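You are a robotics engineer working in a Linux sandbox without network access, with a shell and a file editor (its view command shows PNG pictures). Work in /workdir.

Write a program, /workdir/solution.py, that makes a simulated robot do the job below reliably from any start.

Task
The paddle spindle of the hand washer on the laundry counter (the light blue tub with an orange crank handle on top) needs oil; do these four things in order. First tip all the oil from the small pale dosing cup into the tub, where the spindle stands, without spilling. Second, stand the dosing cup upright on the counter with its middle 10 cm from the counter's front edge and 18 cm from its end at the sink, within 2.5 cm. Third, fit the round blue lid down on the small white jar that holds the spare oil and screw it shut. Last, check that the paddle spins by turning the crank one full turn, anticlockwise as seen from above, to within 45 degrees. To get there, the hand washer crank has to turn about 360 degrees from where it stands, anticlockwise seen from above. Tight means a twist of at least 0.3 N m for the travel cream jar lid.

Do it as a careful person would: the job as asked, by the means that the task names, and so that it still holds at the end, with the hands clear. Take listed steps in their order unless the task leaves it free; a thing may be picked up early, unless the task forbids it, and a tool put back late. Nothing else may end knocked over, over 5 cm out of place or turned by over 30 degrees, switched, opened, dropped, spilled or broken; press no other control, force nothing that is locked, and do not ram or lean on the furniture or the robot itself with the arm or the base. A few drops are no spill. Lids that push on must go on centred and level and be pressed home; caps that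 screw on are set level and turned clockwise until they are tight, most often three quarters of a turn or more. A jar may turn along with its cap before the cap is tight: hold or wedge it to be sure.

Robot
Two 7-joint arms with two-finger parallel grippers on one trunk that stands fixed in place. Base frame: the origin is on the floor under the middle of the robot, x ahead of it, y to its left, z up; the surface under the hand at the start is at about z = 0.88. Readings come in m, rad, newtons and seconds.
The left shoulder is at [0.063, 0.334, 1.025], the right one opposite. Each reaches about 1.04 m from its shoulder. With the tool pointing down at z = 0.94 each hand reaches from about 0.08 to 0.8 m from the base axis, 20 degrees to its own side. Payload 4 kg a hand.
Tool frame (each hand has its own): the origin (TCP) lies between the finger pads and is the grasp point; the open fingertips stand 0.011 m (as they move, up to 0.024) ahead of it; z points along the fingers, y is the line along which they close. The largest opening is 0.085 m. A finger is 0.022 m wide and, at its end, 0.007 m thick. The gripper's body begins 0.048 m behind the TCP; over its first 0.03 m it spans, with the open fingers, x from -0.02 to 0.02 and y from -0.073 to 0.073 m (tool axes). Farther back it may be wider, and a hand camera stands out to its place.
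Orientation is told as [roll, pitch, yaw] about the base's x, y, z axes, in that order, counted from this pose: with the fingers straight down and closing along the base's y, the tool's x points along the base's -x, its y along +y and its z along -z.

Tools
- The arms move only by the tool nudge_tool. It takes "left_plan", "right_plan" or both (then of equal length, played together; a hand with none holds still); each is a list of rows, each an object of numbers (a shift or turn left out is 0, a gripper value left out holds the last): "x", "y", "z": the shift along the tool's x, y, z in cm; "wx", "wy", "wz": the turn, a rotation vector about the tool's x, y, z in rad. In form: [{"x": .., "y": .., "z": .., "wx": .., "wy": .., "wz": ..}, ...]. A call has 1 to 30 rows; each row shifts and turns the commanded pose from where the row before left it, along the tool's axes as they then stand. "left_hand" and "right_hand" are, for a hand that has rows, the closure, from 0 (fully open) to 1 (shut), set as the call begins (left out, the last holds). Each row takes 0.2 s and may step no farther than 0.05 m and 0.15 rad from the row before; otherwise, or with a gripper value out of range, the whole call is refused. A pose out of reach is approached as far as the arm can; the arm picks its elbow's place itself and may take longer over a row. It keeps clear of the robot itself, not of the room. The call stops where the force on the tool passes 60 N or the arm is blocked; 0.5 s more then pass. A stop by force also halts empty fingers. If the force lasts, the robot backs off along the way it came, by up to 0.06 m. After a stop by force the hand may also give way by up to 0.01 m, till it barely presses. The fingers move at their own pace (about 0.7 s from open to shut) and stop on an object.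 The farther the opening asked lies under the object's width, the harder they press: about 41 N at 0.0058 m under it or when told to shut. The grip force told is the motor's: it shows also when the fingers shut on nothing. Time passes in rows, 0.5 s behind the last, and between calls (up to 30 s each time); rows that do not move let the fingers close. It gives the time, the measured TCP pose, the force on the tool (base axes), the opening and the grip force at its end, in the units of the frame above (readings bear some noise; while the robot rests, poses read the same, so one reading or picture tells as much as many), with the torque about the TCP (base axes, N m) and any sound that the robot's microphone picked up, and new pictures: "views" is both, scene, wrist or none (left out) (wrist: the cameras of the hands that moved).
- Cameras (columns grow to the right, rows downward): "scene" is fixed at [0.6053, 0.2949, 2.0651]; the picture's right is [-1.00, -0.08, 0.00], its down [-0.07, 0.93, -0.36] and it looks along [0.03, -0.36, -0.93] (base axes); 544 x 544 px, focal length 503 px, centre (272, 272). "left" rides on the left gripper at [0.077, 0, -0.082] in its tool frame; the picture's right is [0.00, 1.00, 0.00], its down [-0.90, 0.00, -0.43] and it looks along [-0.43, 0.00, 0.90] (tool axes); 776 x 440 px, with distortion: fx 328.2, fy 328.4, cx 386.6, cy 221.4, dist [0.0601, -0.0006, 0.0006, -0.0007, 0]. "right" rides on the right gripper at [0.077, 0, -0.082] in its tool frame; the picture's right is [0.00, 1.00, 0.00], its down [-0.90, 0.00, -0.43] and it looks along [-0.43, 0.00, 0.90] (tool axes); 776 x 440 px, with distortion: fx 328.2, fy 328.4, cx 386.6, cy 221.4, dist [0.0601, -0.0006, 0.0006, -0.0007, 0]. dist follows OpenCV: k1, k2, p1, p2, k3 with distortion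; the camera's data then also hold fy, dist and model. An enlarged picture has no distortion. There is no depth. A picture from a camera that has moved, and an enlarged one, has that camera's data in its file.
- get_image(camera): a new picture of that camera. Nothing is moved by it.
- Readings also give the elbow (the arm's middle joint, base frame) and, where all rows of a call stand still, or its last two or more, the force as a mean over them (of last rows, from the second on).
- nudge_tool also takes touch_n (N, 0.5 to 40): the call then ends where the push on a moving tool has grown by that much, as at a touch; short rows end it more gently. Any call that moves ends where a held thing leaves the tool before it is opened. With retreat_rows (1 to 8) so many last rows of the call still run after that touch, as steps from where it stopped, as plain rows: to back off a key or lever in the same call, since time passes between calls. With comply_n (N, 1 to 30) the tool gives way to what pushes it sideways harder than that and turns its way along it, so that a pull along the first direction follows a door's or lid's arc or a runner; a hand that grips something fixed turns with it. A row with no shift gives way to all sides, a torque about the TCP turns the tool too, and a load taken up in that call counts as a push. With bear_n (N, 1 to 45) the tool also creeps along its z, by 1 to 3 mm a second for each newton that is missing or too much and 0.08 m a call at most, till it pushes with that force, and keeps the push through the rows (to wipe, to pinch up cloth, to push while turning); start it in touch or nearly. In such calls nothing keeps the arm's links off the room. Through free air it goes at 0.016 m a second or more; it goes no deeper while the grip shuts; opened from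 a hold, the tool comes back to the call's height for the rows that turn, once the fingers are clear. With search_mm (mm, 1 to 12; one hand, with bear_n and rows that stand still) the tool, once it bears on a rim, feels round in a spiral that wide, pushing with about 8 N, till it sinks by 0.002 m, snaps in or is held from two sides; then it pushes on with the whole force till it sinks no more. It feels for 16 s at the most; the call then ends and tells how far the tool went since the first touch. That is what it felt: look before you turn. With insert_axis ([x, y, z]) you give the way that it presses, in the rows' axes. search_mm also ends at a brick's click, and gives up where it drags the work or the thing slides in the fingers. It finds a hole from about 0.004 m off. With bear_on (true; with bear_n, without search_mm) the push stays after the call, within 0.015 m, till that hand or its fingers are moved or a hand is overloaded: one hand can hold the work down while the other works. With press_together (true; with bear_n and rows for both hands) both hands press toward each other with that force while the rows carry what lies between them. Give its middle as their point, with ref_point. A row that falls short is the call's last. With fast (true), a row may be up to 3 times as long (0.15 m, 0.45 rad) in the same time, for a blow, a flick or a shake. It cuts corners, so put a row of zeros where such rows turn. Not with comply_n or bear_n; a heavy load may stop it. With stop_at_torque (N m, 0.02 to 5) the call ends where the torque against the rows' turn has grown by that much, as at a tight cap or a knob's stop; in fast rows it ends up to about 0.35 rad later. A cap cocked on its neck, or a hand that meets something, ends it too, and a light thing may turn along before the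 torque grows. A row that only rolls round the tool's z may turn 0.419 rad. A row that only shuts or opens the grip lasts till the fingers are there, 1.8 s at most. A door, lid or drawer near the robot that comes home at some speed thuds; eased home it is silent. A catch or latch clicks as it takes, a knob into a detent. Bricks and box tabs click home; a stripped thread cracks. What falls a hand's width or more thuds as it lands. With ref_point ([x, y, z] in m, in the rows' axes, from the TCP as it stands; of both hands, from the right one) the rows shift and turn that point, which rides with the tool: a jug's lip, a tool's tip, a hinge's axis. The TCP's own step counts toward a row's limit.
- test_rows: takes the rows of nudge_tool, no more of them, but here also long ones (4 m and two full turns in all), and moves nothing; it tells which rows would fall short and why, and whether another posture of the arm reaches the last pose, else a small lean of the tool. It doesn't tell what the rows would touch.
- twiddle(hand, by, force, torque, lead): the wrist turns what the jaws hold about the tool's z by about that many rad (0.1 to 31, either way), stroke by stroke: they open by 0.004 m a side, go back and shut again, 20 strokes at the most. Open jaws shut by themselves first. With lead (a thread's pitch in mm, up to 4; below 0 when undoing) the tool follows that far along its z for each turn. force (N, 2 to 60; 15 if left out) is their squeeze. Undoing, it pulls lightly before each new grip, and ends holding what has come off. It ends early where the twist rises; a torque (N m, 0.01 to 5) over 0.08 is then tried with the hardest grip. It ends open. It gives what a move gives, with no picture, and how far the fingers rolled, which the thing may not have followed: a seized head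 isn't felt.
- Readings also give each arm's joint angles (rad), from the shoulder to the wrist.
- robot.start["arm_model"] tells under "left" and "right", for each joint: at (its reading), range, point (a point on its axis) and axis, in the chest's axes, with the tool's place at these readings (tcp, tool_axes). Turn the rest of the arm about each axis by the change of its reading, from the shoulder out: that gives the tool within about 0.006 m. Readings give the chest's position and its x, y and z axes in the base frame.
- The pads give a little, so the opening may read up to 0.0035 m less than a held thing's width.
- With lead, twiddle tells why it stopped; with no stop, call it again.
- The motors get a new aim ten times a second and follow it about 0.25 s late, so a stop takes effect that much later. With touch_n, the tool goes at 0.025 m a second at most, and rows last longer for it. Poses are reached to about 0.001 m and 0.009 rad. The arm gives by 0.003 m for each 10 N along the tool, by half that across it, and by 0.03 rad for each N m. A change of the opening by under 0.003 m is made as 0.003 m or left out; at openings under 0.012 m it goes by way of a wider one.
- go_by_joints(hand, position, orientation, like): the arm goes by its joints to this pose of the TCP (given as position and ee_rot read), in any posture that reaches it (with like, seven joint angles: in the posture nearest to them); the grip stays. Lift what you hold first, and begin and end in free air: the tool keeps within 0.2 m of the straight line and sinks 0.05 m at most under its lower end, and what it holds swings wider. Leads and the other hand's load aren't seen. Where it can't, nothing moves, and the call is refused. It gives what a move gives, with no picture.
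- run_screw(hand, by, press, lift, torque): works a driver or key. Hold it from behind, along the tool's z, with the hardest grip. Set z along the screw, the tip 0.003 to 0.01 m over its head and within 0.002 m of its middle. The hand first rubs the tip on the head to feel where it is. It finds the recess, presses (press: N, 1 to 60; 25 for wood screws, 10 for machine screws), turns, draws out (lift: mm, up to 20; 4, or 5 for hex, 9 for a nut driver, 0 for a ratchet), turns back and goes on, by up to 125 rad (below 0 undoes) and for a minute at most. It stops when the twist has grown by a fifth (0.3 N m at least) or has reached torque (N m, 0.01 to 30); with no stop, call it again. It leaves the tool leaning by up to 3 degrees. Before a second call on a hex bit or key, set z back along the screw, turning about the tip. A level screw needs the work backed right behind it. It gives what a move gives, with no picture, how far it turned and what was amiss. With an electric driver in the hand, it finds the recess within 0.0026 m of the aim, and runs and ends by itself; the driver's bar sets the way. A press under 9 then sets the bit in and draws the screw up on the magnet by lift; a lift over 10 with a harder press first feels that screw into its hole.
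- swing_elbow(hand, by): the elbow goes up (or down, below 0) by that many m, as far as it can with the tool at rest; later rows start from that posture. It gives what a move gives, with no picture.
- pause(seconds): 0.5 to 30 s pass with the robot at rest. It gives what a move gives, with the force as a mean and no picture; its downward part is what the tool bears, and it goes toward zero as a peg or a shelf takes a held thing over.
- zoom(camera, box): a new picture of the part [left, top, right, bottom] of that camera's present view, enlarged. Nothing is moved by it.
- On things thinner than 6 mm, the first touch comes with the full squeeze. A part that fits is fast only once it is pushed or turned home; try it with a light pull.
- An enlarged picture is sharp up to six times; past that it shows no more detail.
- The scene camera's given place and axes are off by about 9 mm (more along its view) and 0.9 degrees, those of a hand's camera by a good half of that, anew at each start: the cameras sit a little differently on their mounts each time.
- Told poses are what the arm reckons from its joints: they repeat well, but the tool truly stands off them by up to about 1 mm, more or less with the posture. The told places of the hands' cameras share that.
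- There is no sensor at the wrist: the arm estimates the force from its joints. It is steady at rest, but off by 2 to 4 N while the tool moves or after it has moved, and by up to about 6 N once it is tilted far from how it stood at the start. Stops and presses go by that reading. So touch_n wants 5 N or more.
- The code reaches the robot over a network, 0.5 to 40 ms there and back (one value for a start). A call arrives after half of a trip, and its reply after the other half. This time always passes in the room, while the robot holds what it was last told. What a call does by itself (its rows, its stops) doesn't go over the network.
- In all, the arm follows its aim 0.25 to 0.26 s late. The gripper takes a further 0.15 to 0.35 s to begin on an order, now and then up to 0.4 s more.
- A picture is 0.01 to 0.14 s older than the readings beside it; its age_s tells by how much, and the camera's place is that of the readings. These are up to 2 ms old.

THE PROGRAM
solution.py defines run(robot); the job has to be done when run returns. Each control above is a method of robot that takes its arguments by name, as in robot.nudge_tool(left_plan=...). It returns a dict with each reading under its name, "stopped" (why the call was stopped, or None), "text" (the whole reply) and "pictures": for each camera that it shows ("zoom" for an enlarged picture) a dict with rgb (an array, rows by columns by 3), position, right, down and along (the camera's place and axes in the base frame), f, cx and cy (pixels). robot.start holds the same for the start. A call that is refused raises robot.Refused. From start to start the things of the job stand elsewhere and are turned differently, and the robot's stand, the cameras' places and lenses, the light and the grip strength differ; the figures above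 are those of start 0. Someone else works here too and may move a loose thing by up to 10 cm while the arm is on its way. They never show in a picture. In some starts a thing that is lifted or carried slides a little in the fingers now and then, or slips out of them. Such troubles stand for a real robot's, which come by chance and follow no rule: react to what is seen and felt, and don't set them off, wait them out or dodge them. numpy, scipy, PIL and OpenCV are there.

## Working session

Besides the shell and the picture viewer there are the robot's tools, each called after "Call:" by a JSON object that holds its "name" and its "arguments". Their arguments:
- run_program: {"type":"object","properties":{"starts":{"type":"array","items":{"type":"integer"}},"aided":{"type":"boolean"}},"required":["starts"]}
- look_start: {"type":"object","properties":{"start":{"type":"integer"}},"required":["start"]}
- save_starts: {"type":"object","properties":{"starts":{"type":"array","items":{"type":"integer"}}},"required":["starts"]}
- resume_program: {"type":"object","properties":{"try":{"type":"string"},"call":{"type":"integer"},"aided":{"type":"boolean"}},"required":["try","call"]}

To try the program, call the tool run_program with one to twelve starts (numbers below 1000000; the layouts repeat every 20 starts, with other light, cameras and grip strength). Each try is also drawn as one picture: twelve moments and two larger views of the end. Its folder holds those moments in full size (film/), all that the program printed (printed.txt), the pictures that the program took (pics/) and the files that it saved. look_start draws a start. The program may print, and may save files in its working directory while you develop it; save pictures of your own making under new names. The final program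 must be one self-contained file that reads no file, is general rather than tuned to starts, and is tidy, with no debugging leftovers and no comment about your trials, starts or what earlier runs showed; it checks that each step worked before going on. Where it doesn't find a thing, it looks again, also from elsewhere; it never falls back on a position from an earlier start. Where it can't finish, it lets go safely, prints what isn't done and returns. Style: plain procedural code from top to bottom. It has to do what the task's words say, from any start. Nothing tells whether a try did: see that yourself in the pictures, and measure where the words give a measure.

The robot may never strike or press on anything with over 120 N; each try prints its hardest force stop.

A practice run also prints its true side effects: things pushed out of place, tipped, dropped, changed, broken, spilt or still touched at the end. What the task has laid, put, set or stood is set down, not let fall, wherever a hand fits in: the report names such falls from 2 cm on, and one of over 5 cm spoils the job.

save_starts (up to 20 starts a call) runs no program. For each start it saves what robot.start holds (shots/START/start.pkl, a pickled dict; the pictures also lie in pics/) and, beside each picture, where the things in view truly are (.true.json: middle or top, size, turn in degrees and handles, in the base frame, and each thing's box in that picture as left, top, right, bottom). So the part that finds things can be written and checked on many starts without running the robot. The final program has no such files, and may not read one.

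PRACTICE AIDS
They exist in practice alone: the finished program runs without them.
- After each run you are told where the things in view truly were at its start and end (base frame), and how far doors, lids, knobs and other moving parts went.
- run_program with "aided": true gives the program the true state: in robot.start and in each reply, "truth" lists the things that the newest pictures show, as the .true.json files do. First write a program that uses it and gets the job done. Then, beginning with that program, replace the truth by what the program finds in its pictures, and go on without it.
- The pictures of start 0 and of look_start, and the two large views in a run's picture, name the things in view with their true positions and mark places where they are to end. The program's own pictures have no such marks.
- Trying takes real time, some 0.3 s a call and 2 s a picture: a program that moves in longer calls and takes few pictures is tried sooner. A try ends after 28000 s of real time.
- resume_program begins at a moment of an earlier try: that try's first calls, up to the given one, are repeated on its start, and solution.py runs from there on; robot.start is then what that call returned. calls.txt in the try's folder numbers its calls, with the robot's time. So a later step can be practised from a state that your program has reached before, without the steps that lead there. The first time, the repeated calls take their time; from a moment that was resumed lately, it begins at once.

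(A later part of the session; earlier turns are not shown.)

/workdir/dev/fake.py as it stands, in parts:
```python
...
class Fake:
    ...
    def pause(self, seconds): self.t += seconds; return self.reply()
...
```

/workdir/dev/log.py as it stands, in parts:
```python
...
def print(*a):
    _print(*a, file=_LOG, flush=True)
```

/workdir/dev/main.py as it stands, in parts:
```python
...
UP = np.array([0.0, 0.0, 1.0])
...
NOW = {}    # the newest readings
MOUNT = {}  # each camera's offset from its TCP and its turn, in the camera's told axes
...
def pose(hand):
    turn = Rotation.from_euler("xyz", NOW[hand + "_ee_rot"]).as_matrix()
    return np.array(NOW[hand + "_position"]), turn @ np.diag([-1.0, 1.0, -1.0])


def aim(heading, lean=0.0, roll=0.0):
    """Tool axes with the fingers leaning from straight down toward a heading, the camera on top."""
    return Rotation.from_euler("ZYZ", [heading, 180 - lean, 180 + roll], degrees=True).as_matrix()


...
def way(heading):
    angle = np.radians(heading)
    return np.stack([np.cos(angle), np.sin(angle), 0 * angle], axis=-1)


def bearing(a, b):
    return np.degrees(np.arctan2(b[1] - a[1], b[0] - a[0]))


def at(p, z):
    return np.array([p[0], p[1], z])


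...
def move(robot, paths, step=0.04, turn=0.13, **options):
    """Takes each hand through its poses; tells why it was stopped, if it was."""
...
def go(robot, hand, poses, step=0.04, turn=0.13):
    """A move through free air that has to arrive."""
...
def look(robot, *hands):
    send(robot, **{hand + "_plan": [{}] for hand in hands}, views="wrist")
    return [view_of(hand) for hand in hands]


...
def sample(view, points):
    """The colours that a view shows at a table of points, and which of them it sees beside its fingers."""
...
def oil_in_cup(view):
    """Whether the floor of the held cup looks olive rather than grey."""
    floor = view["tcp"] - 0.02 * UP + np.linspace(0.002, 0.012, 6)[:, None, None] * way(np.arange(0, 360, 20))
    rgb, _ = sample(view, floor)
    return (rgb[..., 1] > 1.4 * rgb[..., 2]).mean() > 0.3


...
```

View /workdir/dev/cups_cmp.png

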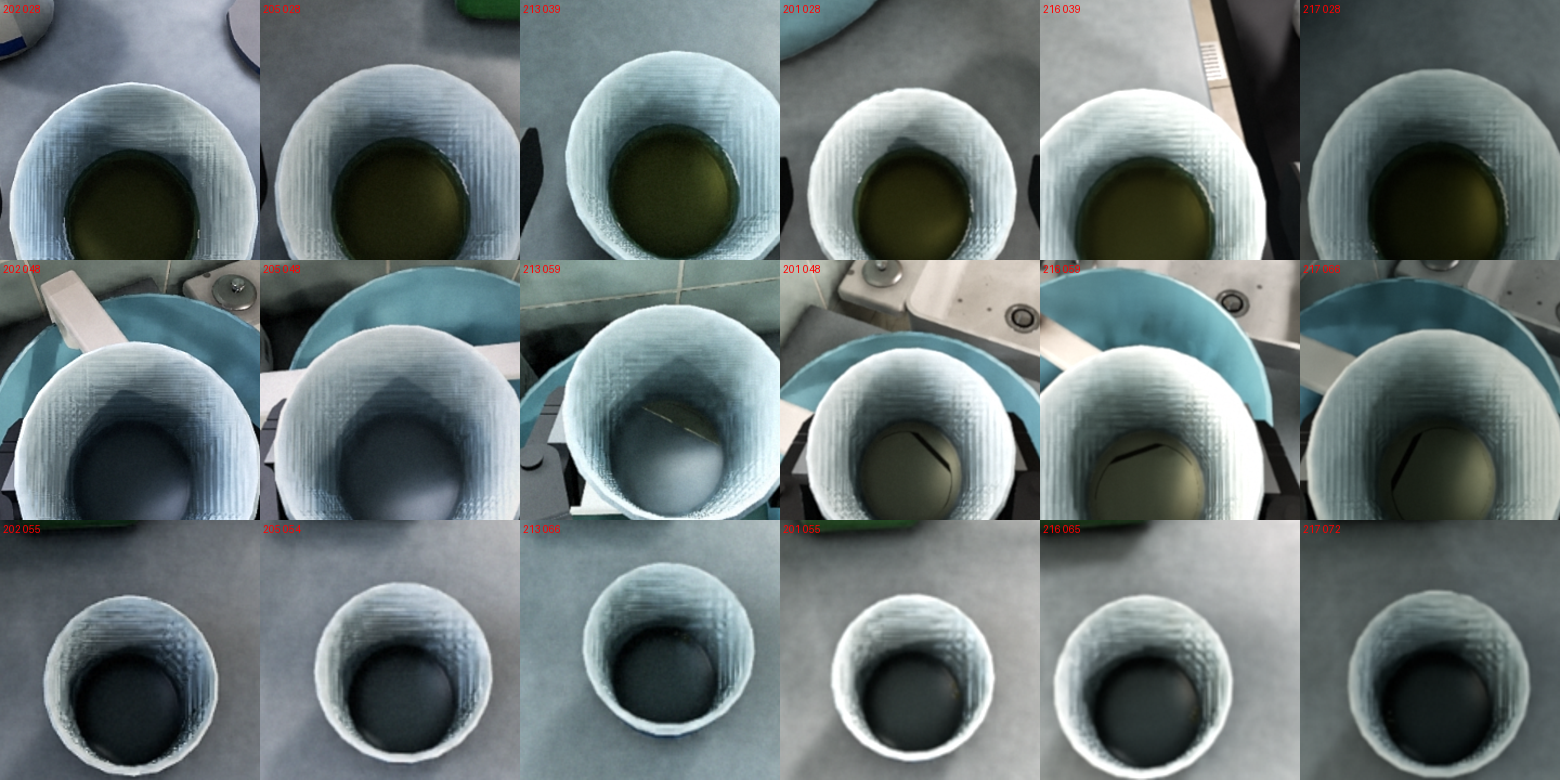

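```bash
cd /workdir; sed -n 38,48p runs/072_start216/calls.txt; cat > dev/exp_film.py <<'EOF'


def run(robot):
    NOW.update(robot.start)
    p, R = pose("left")
    axis = R.T @ UP

    def series():
        for tilt, h in ((0, 0), (4, 0), (4, 90), (4, 180), (4, 270)):
            turn = Rotation.from_rotvec(tilt * way(h), degrees=True).as_matrix()
            go(robot, "left", [(p, turn @ R)], turn=0.02)
            robot.pause(seconds=2)
            look(robot, "left")
    series()
    heading = bearing(np.zeros(3), R[:, 2])
    for side in (1, -1):
        path = [(p + 0.06 * UP, aim(heading, 55 + s * 45, side * s * 160)) for s in np.linspace(0, 1, 9)]
        print(move(robot, {"left": path}, turn=0.08))
        print("tilt", np.degrees(np.arccos((pose("left")[1] @ axis)[2])))
        robot.pause(seconds=30)
        look(robot, "left")
        move(robot, {"left": path[::-1] + [(p, R)]}, turn=0.08)
    series()
EOF
cat dev/main.py dev/exp_film.py > solution.py
```

```text
38 83.6 s nudge_tool
39 88.3 s nudge_tool
40 92.8 s pause
41 99.3 s nudge_tool
42 104.0 s nudge_tool
43 106.1 s nudge_tool
44 106.8 s nudge_tool
45 110.9 s nudge_tool
46 114.0 s nudge_tool
47 115.3 s nudge_tool
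48 117.0 s nudge_tool
```

```bash
cd /workdir; cat > dev/oil_stats.py <<'EOF'
import sys, glob, json, os
sys.path.insert(0,'/workdir/dev')
import numpy as np, cv2, main as m
from PIL import Image
CAM=np.array([0.077,0,-0.082])
A=np.column_stack([[0,1,0],[-0.9,0,-0.43],[-0.43,0,0.9]]); U,_,V=np.linalg.svd(A); A=U@V
def load(f):
    j=json.load(open(f)); axes=np.column_stack([j['right'],j['down'],j['along']])
    R=axes@A.T; tcp=np.array(j['position'])-R@CAM
    v=dict(j,hand='left',tcp=tcp,axes=axes,rgb=np.array(Image.open(f[:-5]+'.png').convert('RGB')).astype(np.float32))
    m.MOUNT['left']=np.r_[(np.array(j['position'])-tcp)@axes,0,0,0]
    return v,R
def stats(v):
    floor=v['tcp']-0.02*m.UP+np.linspace(0.002,0.012,6)[:,None,None]*m.way(np.arange(0,360,20))
    rgb,_=m.sample(v,floor)
    return rgb
if __name__=='__main__':
  for d in sorted(glob.glob('/workdir/runs/0[67]*_start*')):
    fs=sorted(glob.glob(d+'/pics/*_left.json'))[6:]
    out=[]
    for f in fs:
        j=json.load(open(f)); z=j['position'][2]
        if z>1.3 and z<1.33 or (1.015<z<1.035 and not out):
            v,R=load(f); rgb=stats(v)
            q=rgb[...,1]/rgb[...,2].clip(1)
            out.append(f"{'E' if z>1.2 else 'F'} {np.median(rgb.reshape(-1,3),0).round().astype(int)} q70 {np.quantile(q,0.7):.2f} q50 {np.median(q):.2f}")
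    print(os.path.basename(d),' | '.join(out))
EOF
python3 dev/oil_stats.py
```

```text
060_start29 F [19 22  7] q70 3.14 q50 2.95
061_start29 
062_start48 
062_start55 
063_start35 F [19 22  8] q70 2.67 q50 2.53
064_start108 F [22 26 11] q70 2.45 q50 2.22 | E [21 29  2] q70 16.24 q50 12.02 | E [29 42 41] q70 1.06 q50 0.94
064_start109 F [20 25 10] q70 2.60 q50 2.38
064_start115 F [23 30 14] q70 2.12 q50 2.01 | E [18 27  2] q70 20.84 q50 15.25 | E [25 38 44] q70 0.85 q50 0.83
065_start115 
066_start129 F [24 25 12] q70 2.32 q50 2.17 | E [28 32 16] q70 2.05 q50 1.99 | E [29 38 41] q70 0.92 q50 0.90
067_start126 F [25 29  9] q70 3.40 q50 3.15 | E [26 31 11] q70 2.95 q50 2.70 | E [32 42 43] q70 1.01 q50 0.97
067_start128 F [16 20  8] q70 2.59 q50 2.35 | E [17 22 10] q70 2.28 q50 2.18 | E [17 27 31] q70 0.89 q50 0.87
067_start131 F [36 41 19] q70 2.22 q50 2.16 | E [31 36 15] q70 2.58 q50 2.41 | E [40 50 43] q70 1.18 q50 1.16
067_start133 F [33 34 10] q70 3.51 q50 3.31 | E [27 27  7] q70 4.00 q50 3.66 | E [28 28  8] q70 3.84 q50 3.42 | E [42 46 34] q70 1.36 q50 1.33
067_start134 F [20 25  8] q70 3.01 q50 2.81 | E [11 14  5] q70 3.38 q50 3.10 | E [18 24 21] q70 1.19 q50 1.15
067_start135 F [32 37 17] q70 2.40 q50 2.27 | E [27 31 13] q70 2.66 q50 2.50 | E [30 42 38] q70 1.22 q50 1.16
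067_start136 F [24 29 10] q70 2.99 q50 2.78 | E [21 26  9] q70 3.16 q50 2.88 | E [28 36 31] q70 1.20 q50 1.17
067_start138 F [29 34 16] q70 2.23 q50 2.19 | E [27 33 13] q70 2.59 q50 2.50 | E [44 57 47] q70 1.20 q50 1.19
067_start139 F [30 32 10] q70 3.51 q50 3.20 | E [21 24  7] q70 3.99 q50 3.53 | E [26 31 24] q70 1.39 q50 1.34
068_start101 F [25 29  9] q70 3.29 q50 3.04 | E [24 28  9] q70 3.03 q50 2.81 | E [38 47 39] q70 1.22 q50 1.20
069_start11 E [24 25 27] q70 0.91 q50 0.90 | E [20 24  1] q70 24.92 q50 21.18 | E [29 39 39] q70 1.00 q50 1.00
069_start3 E [30 33 34] q70 0.98 q50 0.97 | E [28 34 12] q70 2.82 q50 2.74 | E [25 31 10] q70 3.25 q50 3.07 | E [39 51 41] q70 1.25 q50 1.24
070_start29 F [17 19  6] q70 3.30 q50 3.01 | E [23 33 34] q70 0.99 q50 0.98
071_start200 F [32 35 13] q70 2.81 q50 2.75 | E [37 47 51] q70 0.95 q50 0.94
071_start201 F [38 39 13] q70 3.02 q50 2.94 | E [48 54 42] q70 1.28 q50 1.27
071_start202 F [23 27 11] q70 2.50 q50 2.41 | E [23 32 37] q70 0.87 q50 0.86
071_start203 F [33 35 12] q70 3.09 q50 2.97 | E [41 51 50] q70 1.02 q50 1.02
071_start204 F [22 24  8] q70 3.20 q50 3.04 | E [30 37 31] q70 1.28 q50 1.08
071_start205 F [26 28 11] q70 2.82 q50 2.62 | E [35 45 51] q70 0.90 q50 0.89
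071_start206 F [24 29 10] q70 3.06 q50 2.88 | E [30 39 32] q70 1.25 q50 1.22
071_start207 F [28 31 11] q70 2.83 q50 2.70 | E [34 42 42] q70 1.01 q50 1.00
071_start208 F [18 22  8] q70 2.93 q50 2.57 | E [26 37 40] q70 0.93 q50 0.92
071_start209 F [19 22  7] q70 3.18 q50 2.80 | E [21 28 29] q70 0.98 q50 0.96
072_start210 F [23 28 10] q70 3.29 q50 2.97 | E [32 45 49] q70 0.95 q50 0.94
072_start211 F [33 37 14] q70 2.68 q50 2.57 | E [33 40 34] q70 1.20 q50 1.18
072_start212 F [28 33 15] q70 2.49 q50 2.33 | E [41 52 46] q70 1.15 q50 1.13
072_start213 F [30 36 15] q70 2.54 q50 2.42 | E [61 79 84] q70 0.97 q50 0.96
072_start214 F [26 29  9] q70 3.33 q50 3.15 | E [26 33 26] q70 1.27 q50 1.25
072_start215 F [28 34 17] q70 2.11 q50 2.04 | E [32 45 49] q70 0.92 q50 0.91
072_start216 F [44 46 19] q70 2.55 q50 2.46 | E [66 72 56] q70 1.31 q50 1.29
072_start217 F [16 18  4] q70 4.36 q50 4.07 | E [23 29 20] q70 1.45 q50 1.43 | E [27 33 24] q70 1.42 q50 1.40
072_start218 F [19 22  8] q70 3.00 q50 2.69 | E [24 30 27] q70 1.17 q50 1.15
072_start219 F [24 34 16] q70 2.22 q50 2.13 | E [26 41 38] q70 1.08 q50 1.07
```

Call:
{"name": "resume_program", "arguments": {"try": "072_start216", "call": 44}}

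```text
start 216: the program ran to its end; ended at 254 s after 42 calls; force stops 0; side effects: dose cup is still touched; picture: runs/073_start216/film.png
truly, at the start (base frame, m): dosing cup middle [0.261, -0.15, 0.908], turned -37.0 degrees; hand washer middle [0.577, -0.286, 0.98], turned 71.0 degrees; laundry counter top [0.378, 0.33, 0.88], turned -90.0 degrees; travel cream jar middle [0.346, 0.315, 0.903], turned 21.0 degrees; hand washer crank middle [0.602, -0.295, 1.028], turned to -0.0 degrees (shut 0.0, open 360.0); scouring sponge middle [0.35, -0.37, 0.896]; blue sock middle [0.378, 0.035, 0.883], its own corners [[0.427, 0.111, 0.883], [0.369, 0.134, 0.883], [0.3, -0.032, 0.883], [0.356, -0.079, 0.883]], 100% lying open; travel cream jar lid middle [0.53, 0.01, 0.886], turned 90.0 degrees; red sock middle [0.486, 0.254, 0.883], its own corners [[0.507, 0.342, 0.883], [0.444, 0.344, 0.883], [0.436, 0.165, 0.883], [0.505, 0.139, 0.883]], 100% lying open
truly, at the end (base frame, m): dosing cup middle [0.553, -0.207, 1.198], turned -15.0 degrees; hand washer middle [0.604, -0.274, 0.98], turned 71.0 degrees; laundry counter top [0.378, 0.33, 0.88], turned -90.0 degrees; travel cream jar middle [0.346, 0.315, 0.903], turned 21.0 degrees; hand washer crank middle [0.629, -0.282, 1.028], turned to 0.1 degrees (shut 0.0, open 360.0); mould remover spray middle [0.78, -0.05, 1.015], turned -180.0 degrees; tap spout middle [0.704, -0.75, 1.13], turned to 0.0 degrees (shut 0.0, open 60.0); travel cream jar lid middle [0.53, 0.01, 0.886], turned 90.0 degrees; scouring sponge middle [0.35, -0.37, 0.896]; blue sock middle [0.378, 0.035, 0.883], its own corners [[0.427, 0.111, 0.883], [0.369, 0.134, 0.883], [0.3, -0.032, 0.883], [0.356, -0.079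, 0.883]], 100% lying open
truly, parts that move: hand washer crank turns from 0 (shut) to 360 (open) degrees: -0 at the start, -0 to 0.1 on the way, 0.1 at the end; tap spout turns from 0 (shut) to 60 (open) degrees: 0 at the start, 0 to 0 on the way, 0 at the end; right laundry counter door turns from 0 (shut) to 100 (open) degrees: 0 at the start, 0 to 0 on the way, 0 at the end
None
tilt 149.54425767130886
None
tilt 149.18842474771787
```

```bash
cd /workdir; cp dev/main.py solution.py; python3 - <<'EOF'
import glob, os
from PIL import Image, ImageDraw
fs=sorted(glob.glob('runs/073_start216/pics/*_left.png'))
print([os.path.basename(f) for f in fs])
fs=fs[-12:]
order=fs[:5]+[fs[5]]+fs[7:]+[fs[6]]
W=Image.new('RGB',(6*240,2*240))
for i,f in enumerate(order):
    im=Image.open(f).convert('RGB').crop((267,170,507,410))
    ImageDraw.Draw(im).text((3,3),os.path.basename(f)[:3],fill=(255,0,0))
    W.paste(im,(i%6*240,i//6*240))
W.save('dev/cups_exp.png')
EOF
```

```text
['060_left.png', '063_left.png', '067_left.png', '071_left.png', '074_left.png', '078_left.png', '084_left.png', '092_left.png', '098_left.png', '101_left.png', '104_left.png', '108_left.png', '111_left.png']
```

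View /workdir/dev/cups_exp.png

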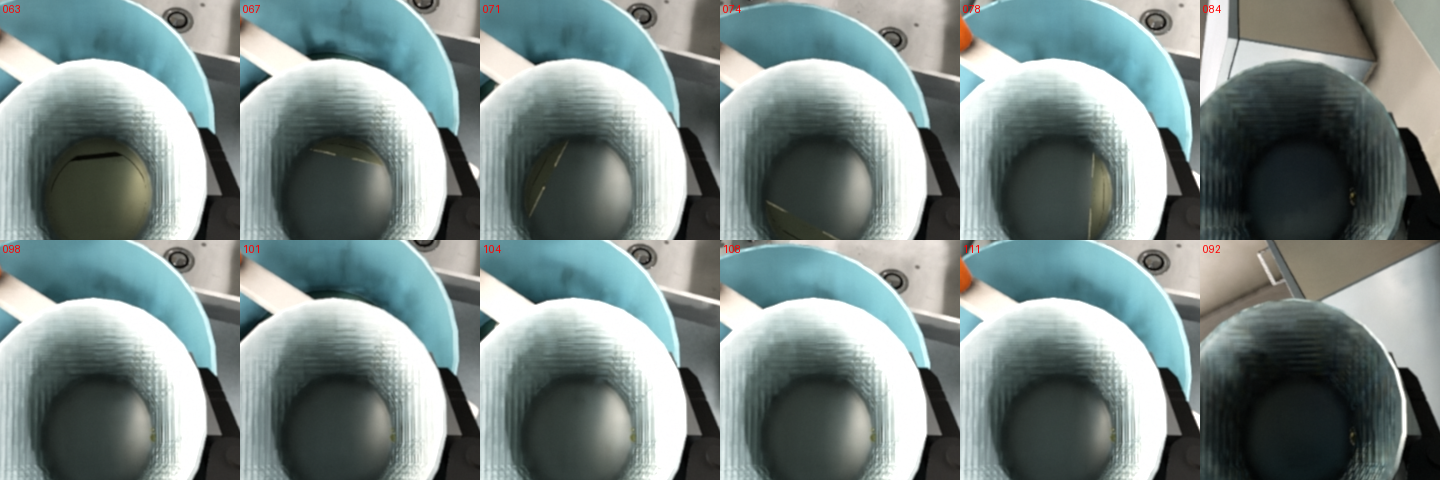

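```bash
cd /workdir; cat > dev/exp_film.py <<'EOF'


def run(robot):
    NOW.update(robot.start)
    p, R = pose("left")
    axis = aim(0, 55).T @ UP
    heading = bearing(np.zeros(3), R[:, 2])
    side = 1 if np.abs(aim(heading, 88, 137) - R).sum() < np.abs(aim(heading, 88, -137) - R).sum() else -1
    high = at(p, 1.24)
    path = [(high, aim(heading, 55 + s * 33, side * s * 137)) for s in np.linspace(0, 1, 6)]

    def inspect():
        move(robot, {"left": path[::-1]}, turn=0.1)
        robot.pause(seconds=1)
        look(robot, "left")
        turn = Rotation.from_rotvec(4 * way(heading + 90), degrees=True).as_matrix()
        move(robot, {"left": [(high, turn @ path[0][1])]}, turn=0.02)
        robot.pause(seconds=2)
        look(robot, "left")
    inspect()
    for seconds in (8, 12, 30):
        move(robot, {"left": path}, turn=0.1)
        print("tilt", np.degrees(np.arccos((pose("left")[1] @ axis)[2])))
        robot.pause(seconds=seconds)
        inspect()
    move(robot, {"left": path + [(high, aim(heading, 100, side * 160))]}, turn=0.1)
    print("tilt", np.degrees(np.arccos((pose("left")[1] @ axis)[2])))
    robot.pause(seconds=4)
    inspect()
EOF
cat dev/main.py dev/exp_film.py > solution.py
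```

```text
(no output)
```

Call:
{"name": "resume_program", "arguments": {"try": "072_start216", "call": 40}}

```text
start 216: the program ran to its end; ended at 237 s after 39 calls; force stops 0; side effects: dose cup is still touched; picture: runs/074_start216/film.png
truly, at the start (base frame, m): dosing cup middle [0.261, -0.15, 0.908], turned -37.0 degrees; hand washer middle [0.577, -0.286, 0.98], turned 71.0 degrees; laundry counter top [0.378, 0.33, 0.88], turned -90.0 degrees; travel cream jar middle [0.346, 0.315, 0.903], turned 21.0 degrees; hand washer crank middle [0.602, -0.295, 1.028], turned to -0.0 degrees (shut 0.0, open 360.0); scouring sponge middle [0.35, -0.37, 0.896]; blue sock middle [0.378, 0.035, 0.883], its own corners [[0.427, 0.111, 0.883], [0.369, 0.134, 0.883], [0.3, -0.032, 0.883], [0.356, -0.079, 0.883]], 100% lying open; travel cream jar lid middle [0.53, 0.01, 0.886], turned 90.0 degrees; red sock middle [0.486, 0.254, 0.883], its own corners [[0.507, 0.342, 0.883], [0.444, 0.344, 0.883], [0.436, 0.165, 0.883], [0.505, 0.139, 0.883]], 100% lying open
truly, at the end (base frame, m): dosing cup middle [0.609, -0.218, 1.238], turned -15.0 degrees; hand washer middle [0.604, -0.274, 0.98], turned 71.0 degrees; laundry counter top [0.378, 0.33, 0.88], turned -90.0 degrees; travel cream jar middle [0.346, 0.315, 0.903], turned 21.0 degrees; hand washer crank middle [0.629, -0.282, 1.028], turned to 0.1 degrees (shut 0.0, open 360.0); mould remover spray middle [0.78, -0.05, 1.015], turned -180.0 degrees; tap spout middle [0.704, -0.75, 1.13], turned to 0.0 degrees (shut 0.0, open 60.0); scouring sponge middle [0.35, -0.37, 0.896]; travel cream jar lid middle [0.53, 0.01, 0.886], turned 90.0 degrees
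truly, parts that move: hand washer crank turns from 0 (shut) to 360 (open) degrees: -0 at the start, -0 to 0.1 on the way, 0.1 at the end; tap spout turns from 0 (shut) to 60 (open) degrees: 0 at the start, 0 to 0 on the way, 0 at the end; right laundry counter door turns from 0 (shut) to 100 (open) degrees: 0 at the start, 0 to 0 on the way, 0 at the end
tilt 125.32830897778433
tilt 124.8782237333574
tilt 125.63013001173047
tilt 148.796210391969
```

```bash
cd /workdir; cp dev/main.py solution.py; cat > dev/exp_sheet.py <<'EOF'
import glob, os, sys
from PIL import Image, ImageDraw
n=int(sys.argv[2])
fs=sorted(glob.glob(f'runs/{sys.argv[1]}/pics/*_left.png'))[-2*n:]
W=Image.new('RGB',(n*240,2*240))
for i,f in enumerate(fs):
    im=Image.open(f).convert('RGB').crop((267,170,507,410))
    ImageDraw.Draw(im).text((3,3),os.path.basename(f)[:3],fill=(255,0,0))
    W.paste(im,(i//2*240,i%2*240))
W.save('dev/cups_exp.png')
EOF
python3 dev/exp_sheet.py 074_start216 5
```

```text
(no output)
```

View /workdir/dev/cups_exp.png

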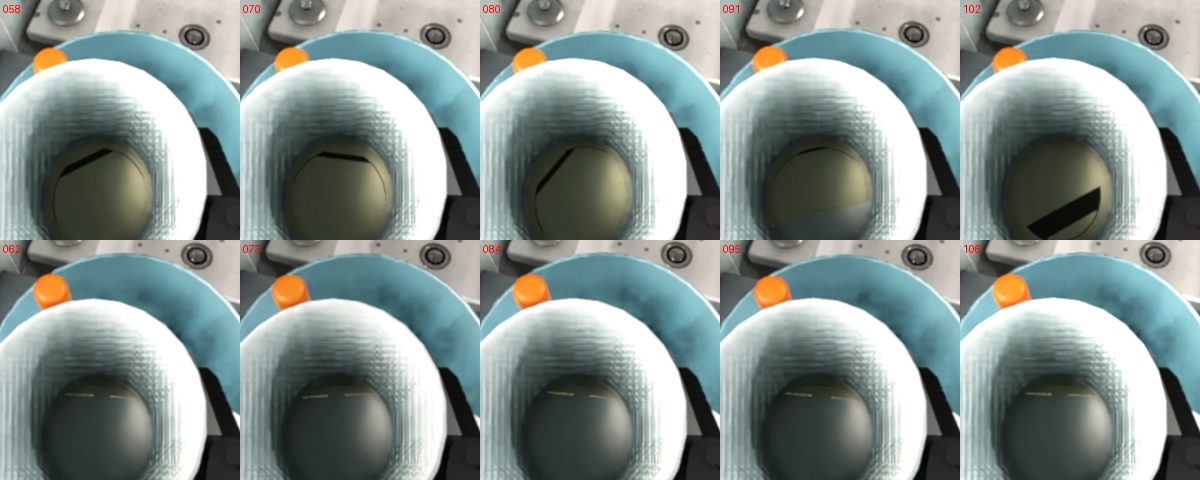

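```bash
cd /workdir; cat > dev/exp_film.py <<'EOF'


def run(robot):
    NOW.update(robot.start)
    p, R = pose("left")
    axis = aim(0, 55).T @ UP
    heading = bearing(np.zeros(3), R[:, 2])
    side = 1 if np.abs(aim(heading, 88, 137) - R).sum() < np.abs(aim(heading, 88, -137) - R).sum() else -1
    print("side", side)
    high = at(p, 1.24)

    def route(lean, roll):
        return [(high, aim(heading, 55 + s * (lean - 55), s * roll)) for s in np.linspace(0, 1, 6)]

    def inspect(path):
        move(robot, {"left": path[::-1]}, turn=0.1)
        look(robot, "left")
        turn = Rotation.from_rotvec(4 * way(heading + 90), degrees=True).as_matrix()
        move(robot, {"left": [(high, turn @ path[0][1])]}, turn=0.02)
        look(robot, "left")
    inspect(route(88, side * 137))
    for lean, roll, seconds in ((100, side * 160, 30), (88, -side * 137, 3), (100, -side * 160, 3), (100, -side * 160, 30)):
        path = route(lean, roll)
        move(robot, {"left": path}, turn=0.1)
        print("tilt", np.degrees(np.arccos((pose("left")[1] @ axis)[2])))
        robot.pause(seconds=seconds)
        inspect(path)
EOF
cat dev/main.py dev/exp_film.py > solution.py
```

```text
(no output)
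```

Call:
{"name": "resume_program", "arguments": {"try": "072_start216", "call": 40}}

```text
start 216: the program ran to its end; ended at 236 s after 34 calls; force stops 0; side effects: dose cup is still touched; picture: runs/075_start216/film.png
truly, at the start (base frame, m): dosing cup middle [0.261, -0.15, 0.908], turned -37.0 degrees; hand washer middle [0.577, -0.286, 0.98], turned 71.0 degrees; laundry counter top [0.378, 0.33, 0.88], turned -90.0 degrees; travel cream jar middle [0.346, 0.315, 0.903], turned 21.0 degrees; hand washer crank middle [0.602, -0.295, 1.028], turned to -0.0 degrees (shut 0.0, open 360.0); scouring sponge middle [0.35, -0.37, 0.896]; blue sock middle [0.378, 0.035, 0.883], its own corners [[0.427, 0.111, 0.883], [0.369, 0.134, 0.883], [0.3, -0.032, 0.883], [0.356, -0.079, 0.883]], 100% lying open; travel cream jar lid middle [0.53, 0.01, 0.886], turned 90.0 degrees; red sock middle [0.486, 0.254, 0.883], its own corners [[0.507, 0.342, 0.883], [0.444, 0.344, 0.883], [0.436, 0.165, 0.883], [0.505, 0.139, 0.883]], 100% lying open
truly, at the end (base frame, m): dosing cup middle [0.609, -0.219, 1.238], turned -15.0 degrees; hand washer middle [0.604, -0.274, 0.98], turned 71.0 degrees; laundry counter top [0.378, 0.33, 0.88], turned -90.0 degrees; travel cream jar middle [0.346, 0.315, 0.903], turned 21.0 degrees; hand washer crank middle [0.629, -0.282, 1.028], turned to 0.1 degrees (shut 0.0, open 360.0); mould remover spray middle [0.78, -0.05, 1.015], turned -180.0 degrees; tap spout middle [0.704, -0.75, 1.13], turned to 0.0 degrees (shut 0.0, open 60.0); scouring sponge middle [0.35, -0.37, 0.896]; travel cream jar lid middle [0.53, 0.01, 0.886], turned 90.0 degrees
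truly, parts that move: hand washer crank turns from 0 (shut) to 360 (open) degrees: -0 at the start, -0 to 0.1 on the way, 0.1 at the end; tap spout turns from 0 (shut) to 60 (open) degrees: 0 at the start, 0 to 0 on the way, 0 at the end
side -1
tilt 149.1940992115482
tilt 125.07132958526275
tilt 148.9185110724077
tilt 149.15120852661718
```

```bash
cd /workdir; cp dev/main.py solution.py; python3 dev/exp_sheet.py 075_start216 5
```

```text
(no output)
```

View /workdir/dev/cups_exp.png

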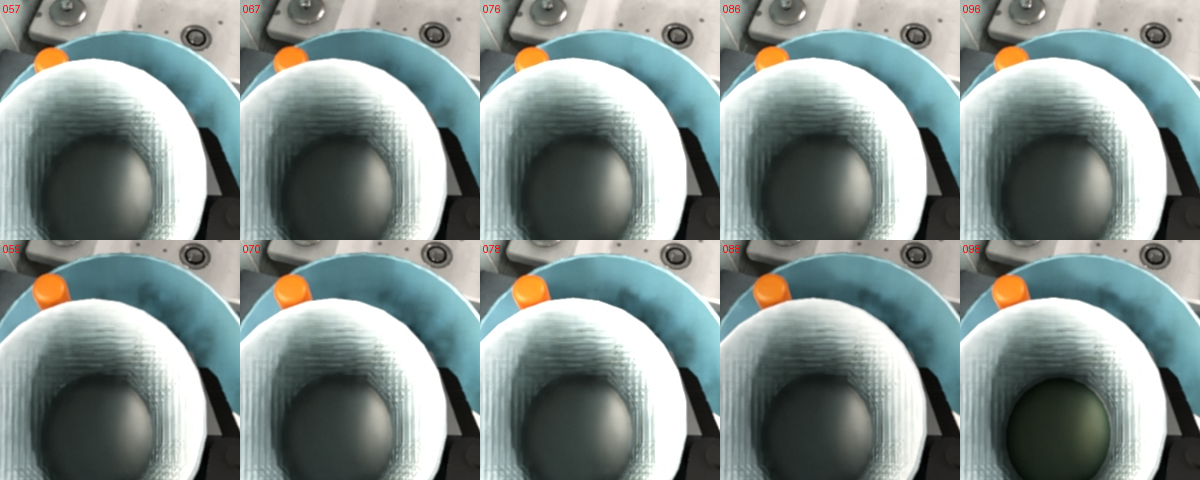

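```bash
cd /workdir; cat > dev/oil_stats2.py <<'EOF'
import sys, glob, os
sys.path.insert(0,'/workdir/dev')
import numpy as np
from oil_stats import *
for d in ('073','074','075'):
    for f in sorted(glob.glob(f'/workdir/runs/{d}_start216/pics/*_left.json')):
        v,R=load(f); rgb=stats(v); q=rgb[...,1]/rgb[...,2].clip(1)
        print(d,os.path.basename(f)[:3],np.median(rgb.reshape(-1,3),0).round(),round(np.quantile(q,0.7),2),round(np.median(q),2))
EOF
python3 dev/oil_stats2.py
python3 - <<'EOF'
import sys, glob, os, json
sys.path.insert(0,'/workdir/dev')
import numpy as np
from oil_stats import *
F=[]
for d in sorted(glob.glob('/workdir/runs/0[0-7]*_start*')):
    for f in sorted(glob.glob(d+'/pics/*_left.json')):
        j=json.load(open(f))
        if 1.015<j['position'][2]<1.035 and int(os.path.basename(f)[:3])<45 and 'dist' in j:
            v,R=load(f)
            if abs(v['tcp'][2]-0.912)<0.005 and abs(np.degrees(np.arccos(-R[2,2]))-50)<8:
                rgb=stats(v); F.append((round(float(np.quantile(rgb[...,1]/rgb[...,2].clip(1),0.7)),2),os.path.basename(d)))
            break
print(len(F),sorted(F)[:12])
EOF
```

```text
073 060 [65. 71. 56.] 1.31 1.29
073 063 [70. 76. 60.] 1.31 1.29
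073 067 [64. 73. 67.] 1.11 1.06
073 071 [77. 86. 81.] 1.06 1.06
073 074 [69. 78. 74.] 1.07 1.06
073 078 [60. 70. 67.] 1.07 1.06
073 084 [37. 44. 43.] 1.03 1.02
073 092 [20. 26. 26.] 1.07 1.04
073 098 [68. 76. 73.] 1.06 1.06
073 101 [59. 68. 64.] 1.06 1.05
073 104 [88. 99. 94.] 1.06 1.06
073 108 [75. 86. 80.] 1.07 1.06
073 111 [56. 66. 63.] 1.06 1.05
074 058 [82. 88. 68.] 1.3 1.29
074 062 [77. 82. 77.] 1.07 1.06
074 070 [79. 84. 66.] 1.3 1.29
074 073 [73. 79. 74.] 1.07 1.06
074 080 [84. 90. 70.] 1.3 1.29
074 084 [76. 84. 78.] 1.07 1.06
074 091 [81. 86. 68.] 1.3 1.29
074 095 [77. 84. 77.] 1.08 1.06
074 102 [75. 82. 63.] 1.3 1.28
074 106 [86. 96. 89.] 1.07 1.06
075 057 [78. 86. 83.] 1.07 1.06
075 059 [72. 80. 76.] 1.06 1.05
075 067 [75. 83. 78.] 1.06 1.06
075 070 [78. 86. 83.] 1.06 1.06
075 076 [81. 90. 86.] 1.06 1.06
075 078 [84. 94. 90.] 1.06 1.06
075 086 [83. 92. 87.] 1.06 1.06
075 088 [66. 73. 70.] 1.06 1.06
075 096 [82. 90. 85.] 1.06 1.06
075 098 [54. 64. 50.] 1.33 1.3
93 [(1.95, '010_start9'), (2.11, '072_start215'), (2.12, '064_start115'), (2.21, '018_start12'), (2.22, '008_start9'), (2.22, '067_start131'), (2.22, '072_start219'), (2.23, '067_start138'), (2.24, '021_start18'), (2.32, '055_start102'), (2.32, '066_start129'), (2.4, '067_start135')]
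```

```bash
cd /workdir; python3 - <<'EOF'
s=open('dev/main.py').read()
s=s.replace('"""Whether the floor of the held cup looks olive rather than grey."""','"""Whether the floor of the held cup looks deep olive rather than grey or faintly tinted."""')
s=s.replace('rgb[..., 1] > 1.4 * rgb[..., 2]','rgb[..., 1] > 1.75 * rgb[..., 2]')
open('dev/main.py','w').write(s)
EOF
cp dev/main.py dev/main_v6.py; cp dev/main.py solution.py; diff dev/main_v5.py solution.py; md5sum solution.py
```

```text
555c555
<     """Whether the floor of the held cup looks olive rather than grey."""
---
>     """Whether the floor of the held cup looks deep olive rather than grey or faintly tinted."""
558c558
<     return (rgb[..., 1] > 1.4 * rgb[..., 2]).mean() > 0.3
---
>     return (rgb[..., 1] > 1.75 * rgb[..., 2]).mean() > 0.3
c1a36e162985a2e0c30adc37b6a8f431  solution.py
```

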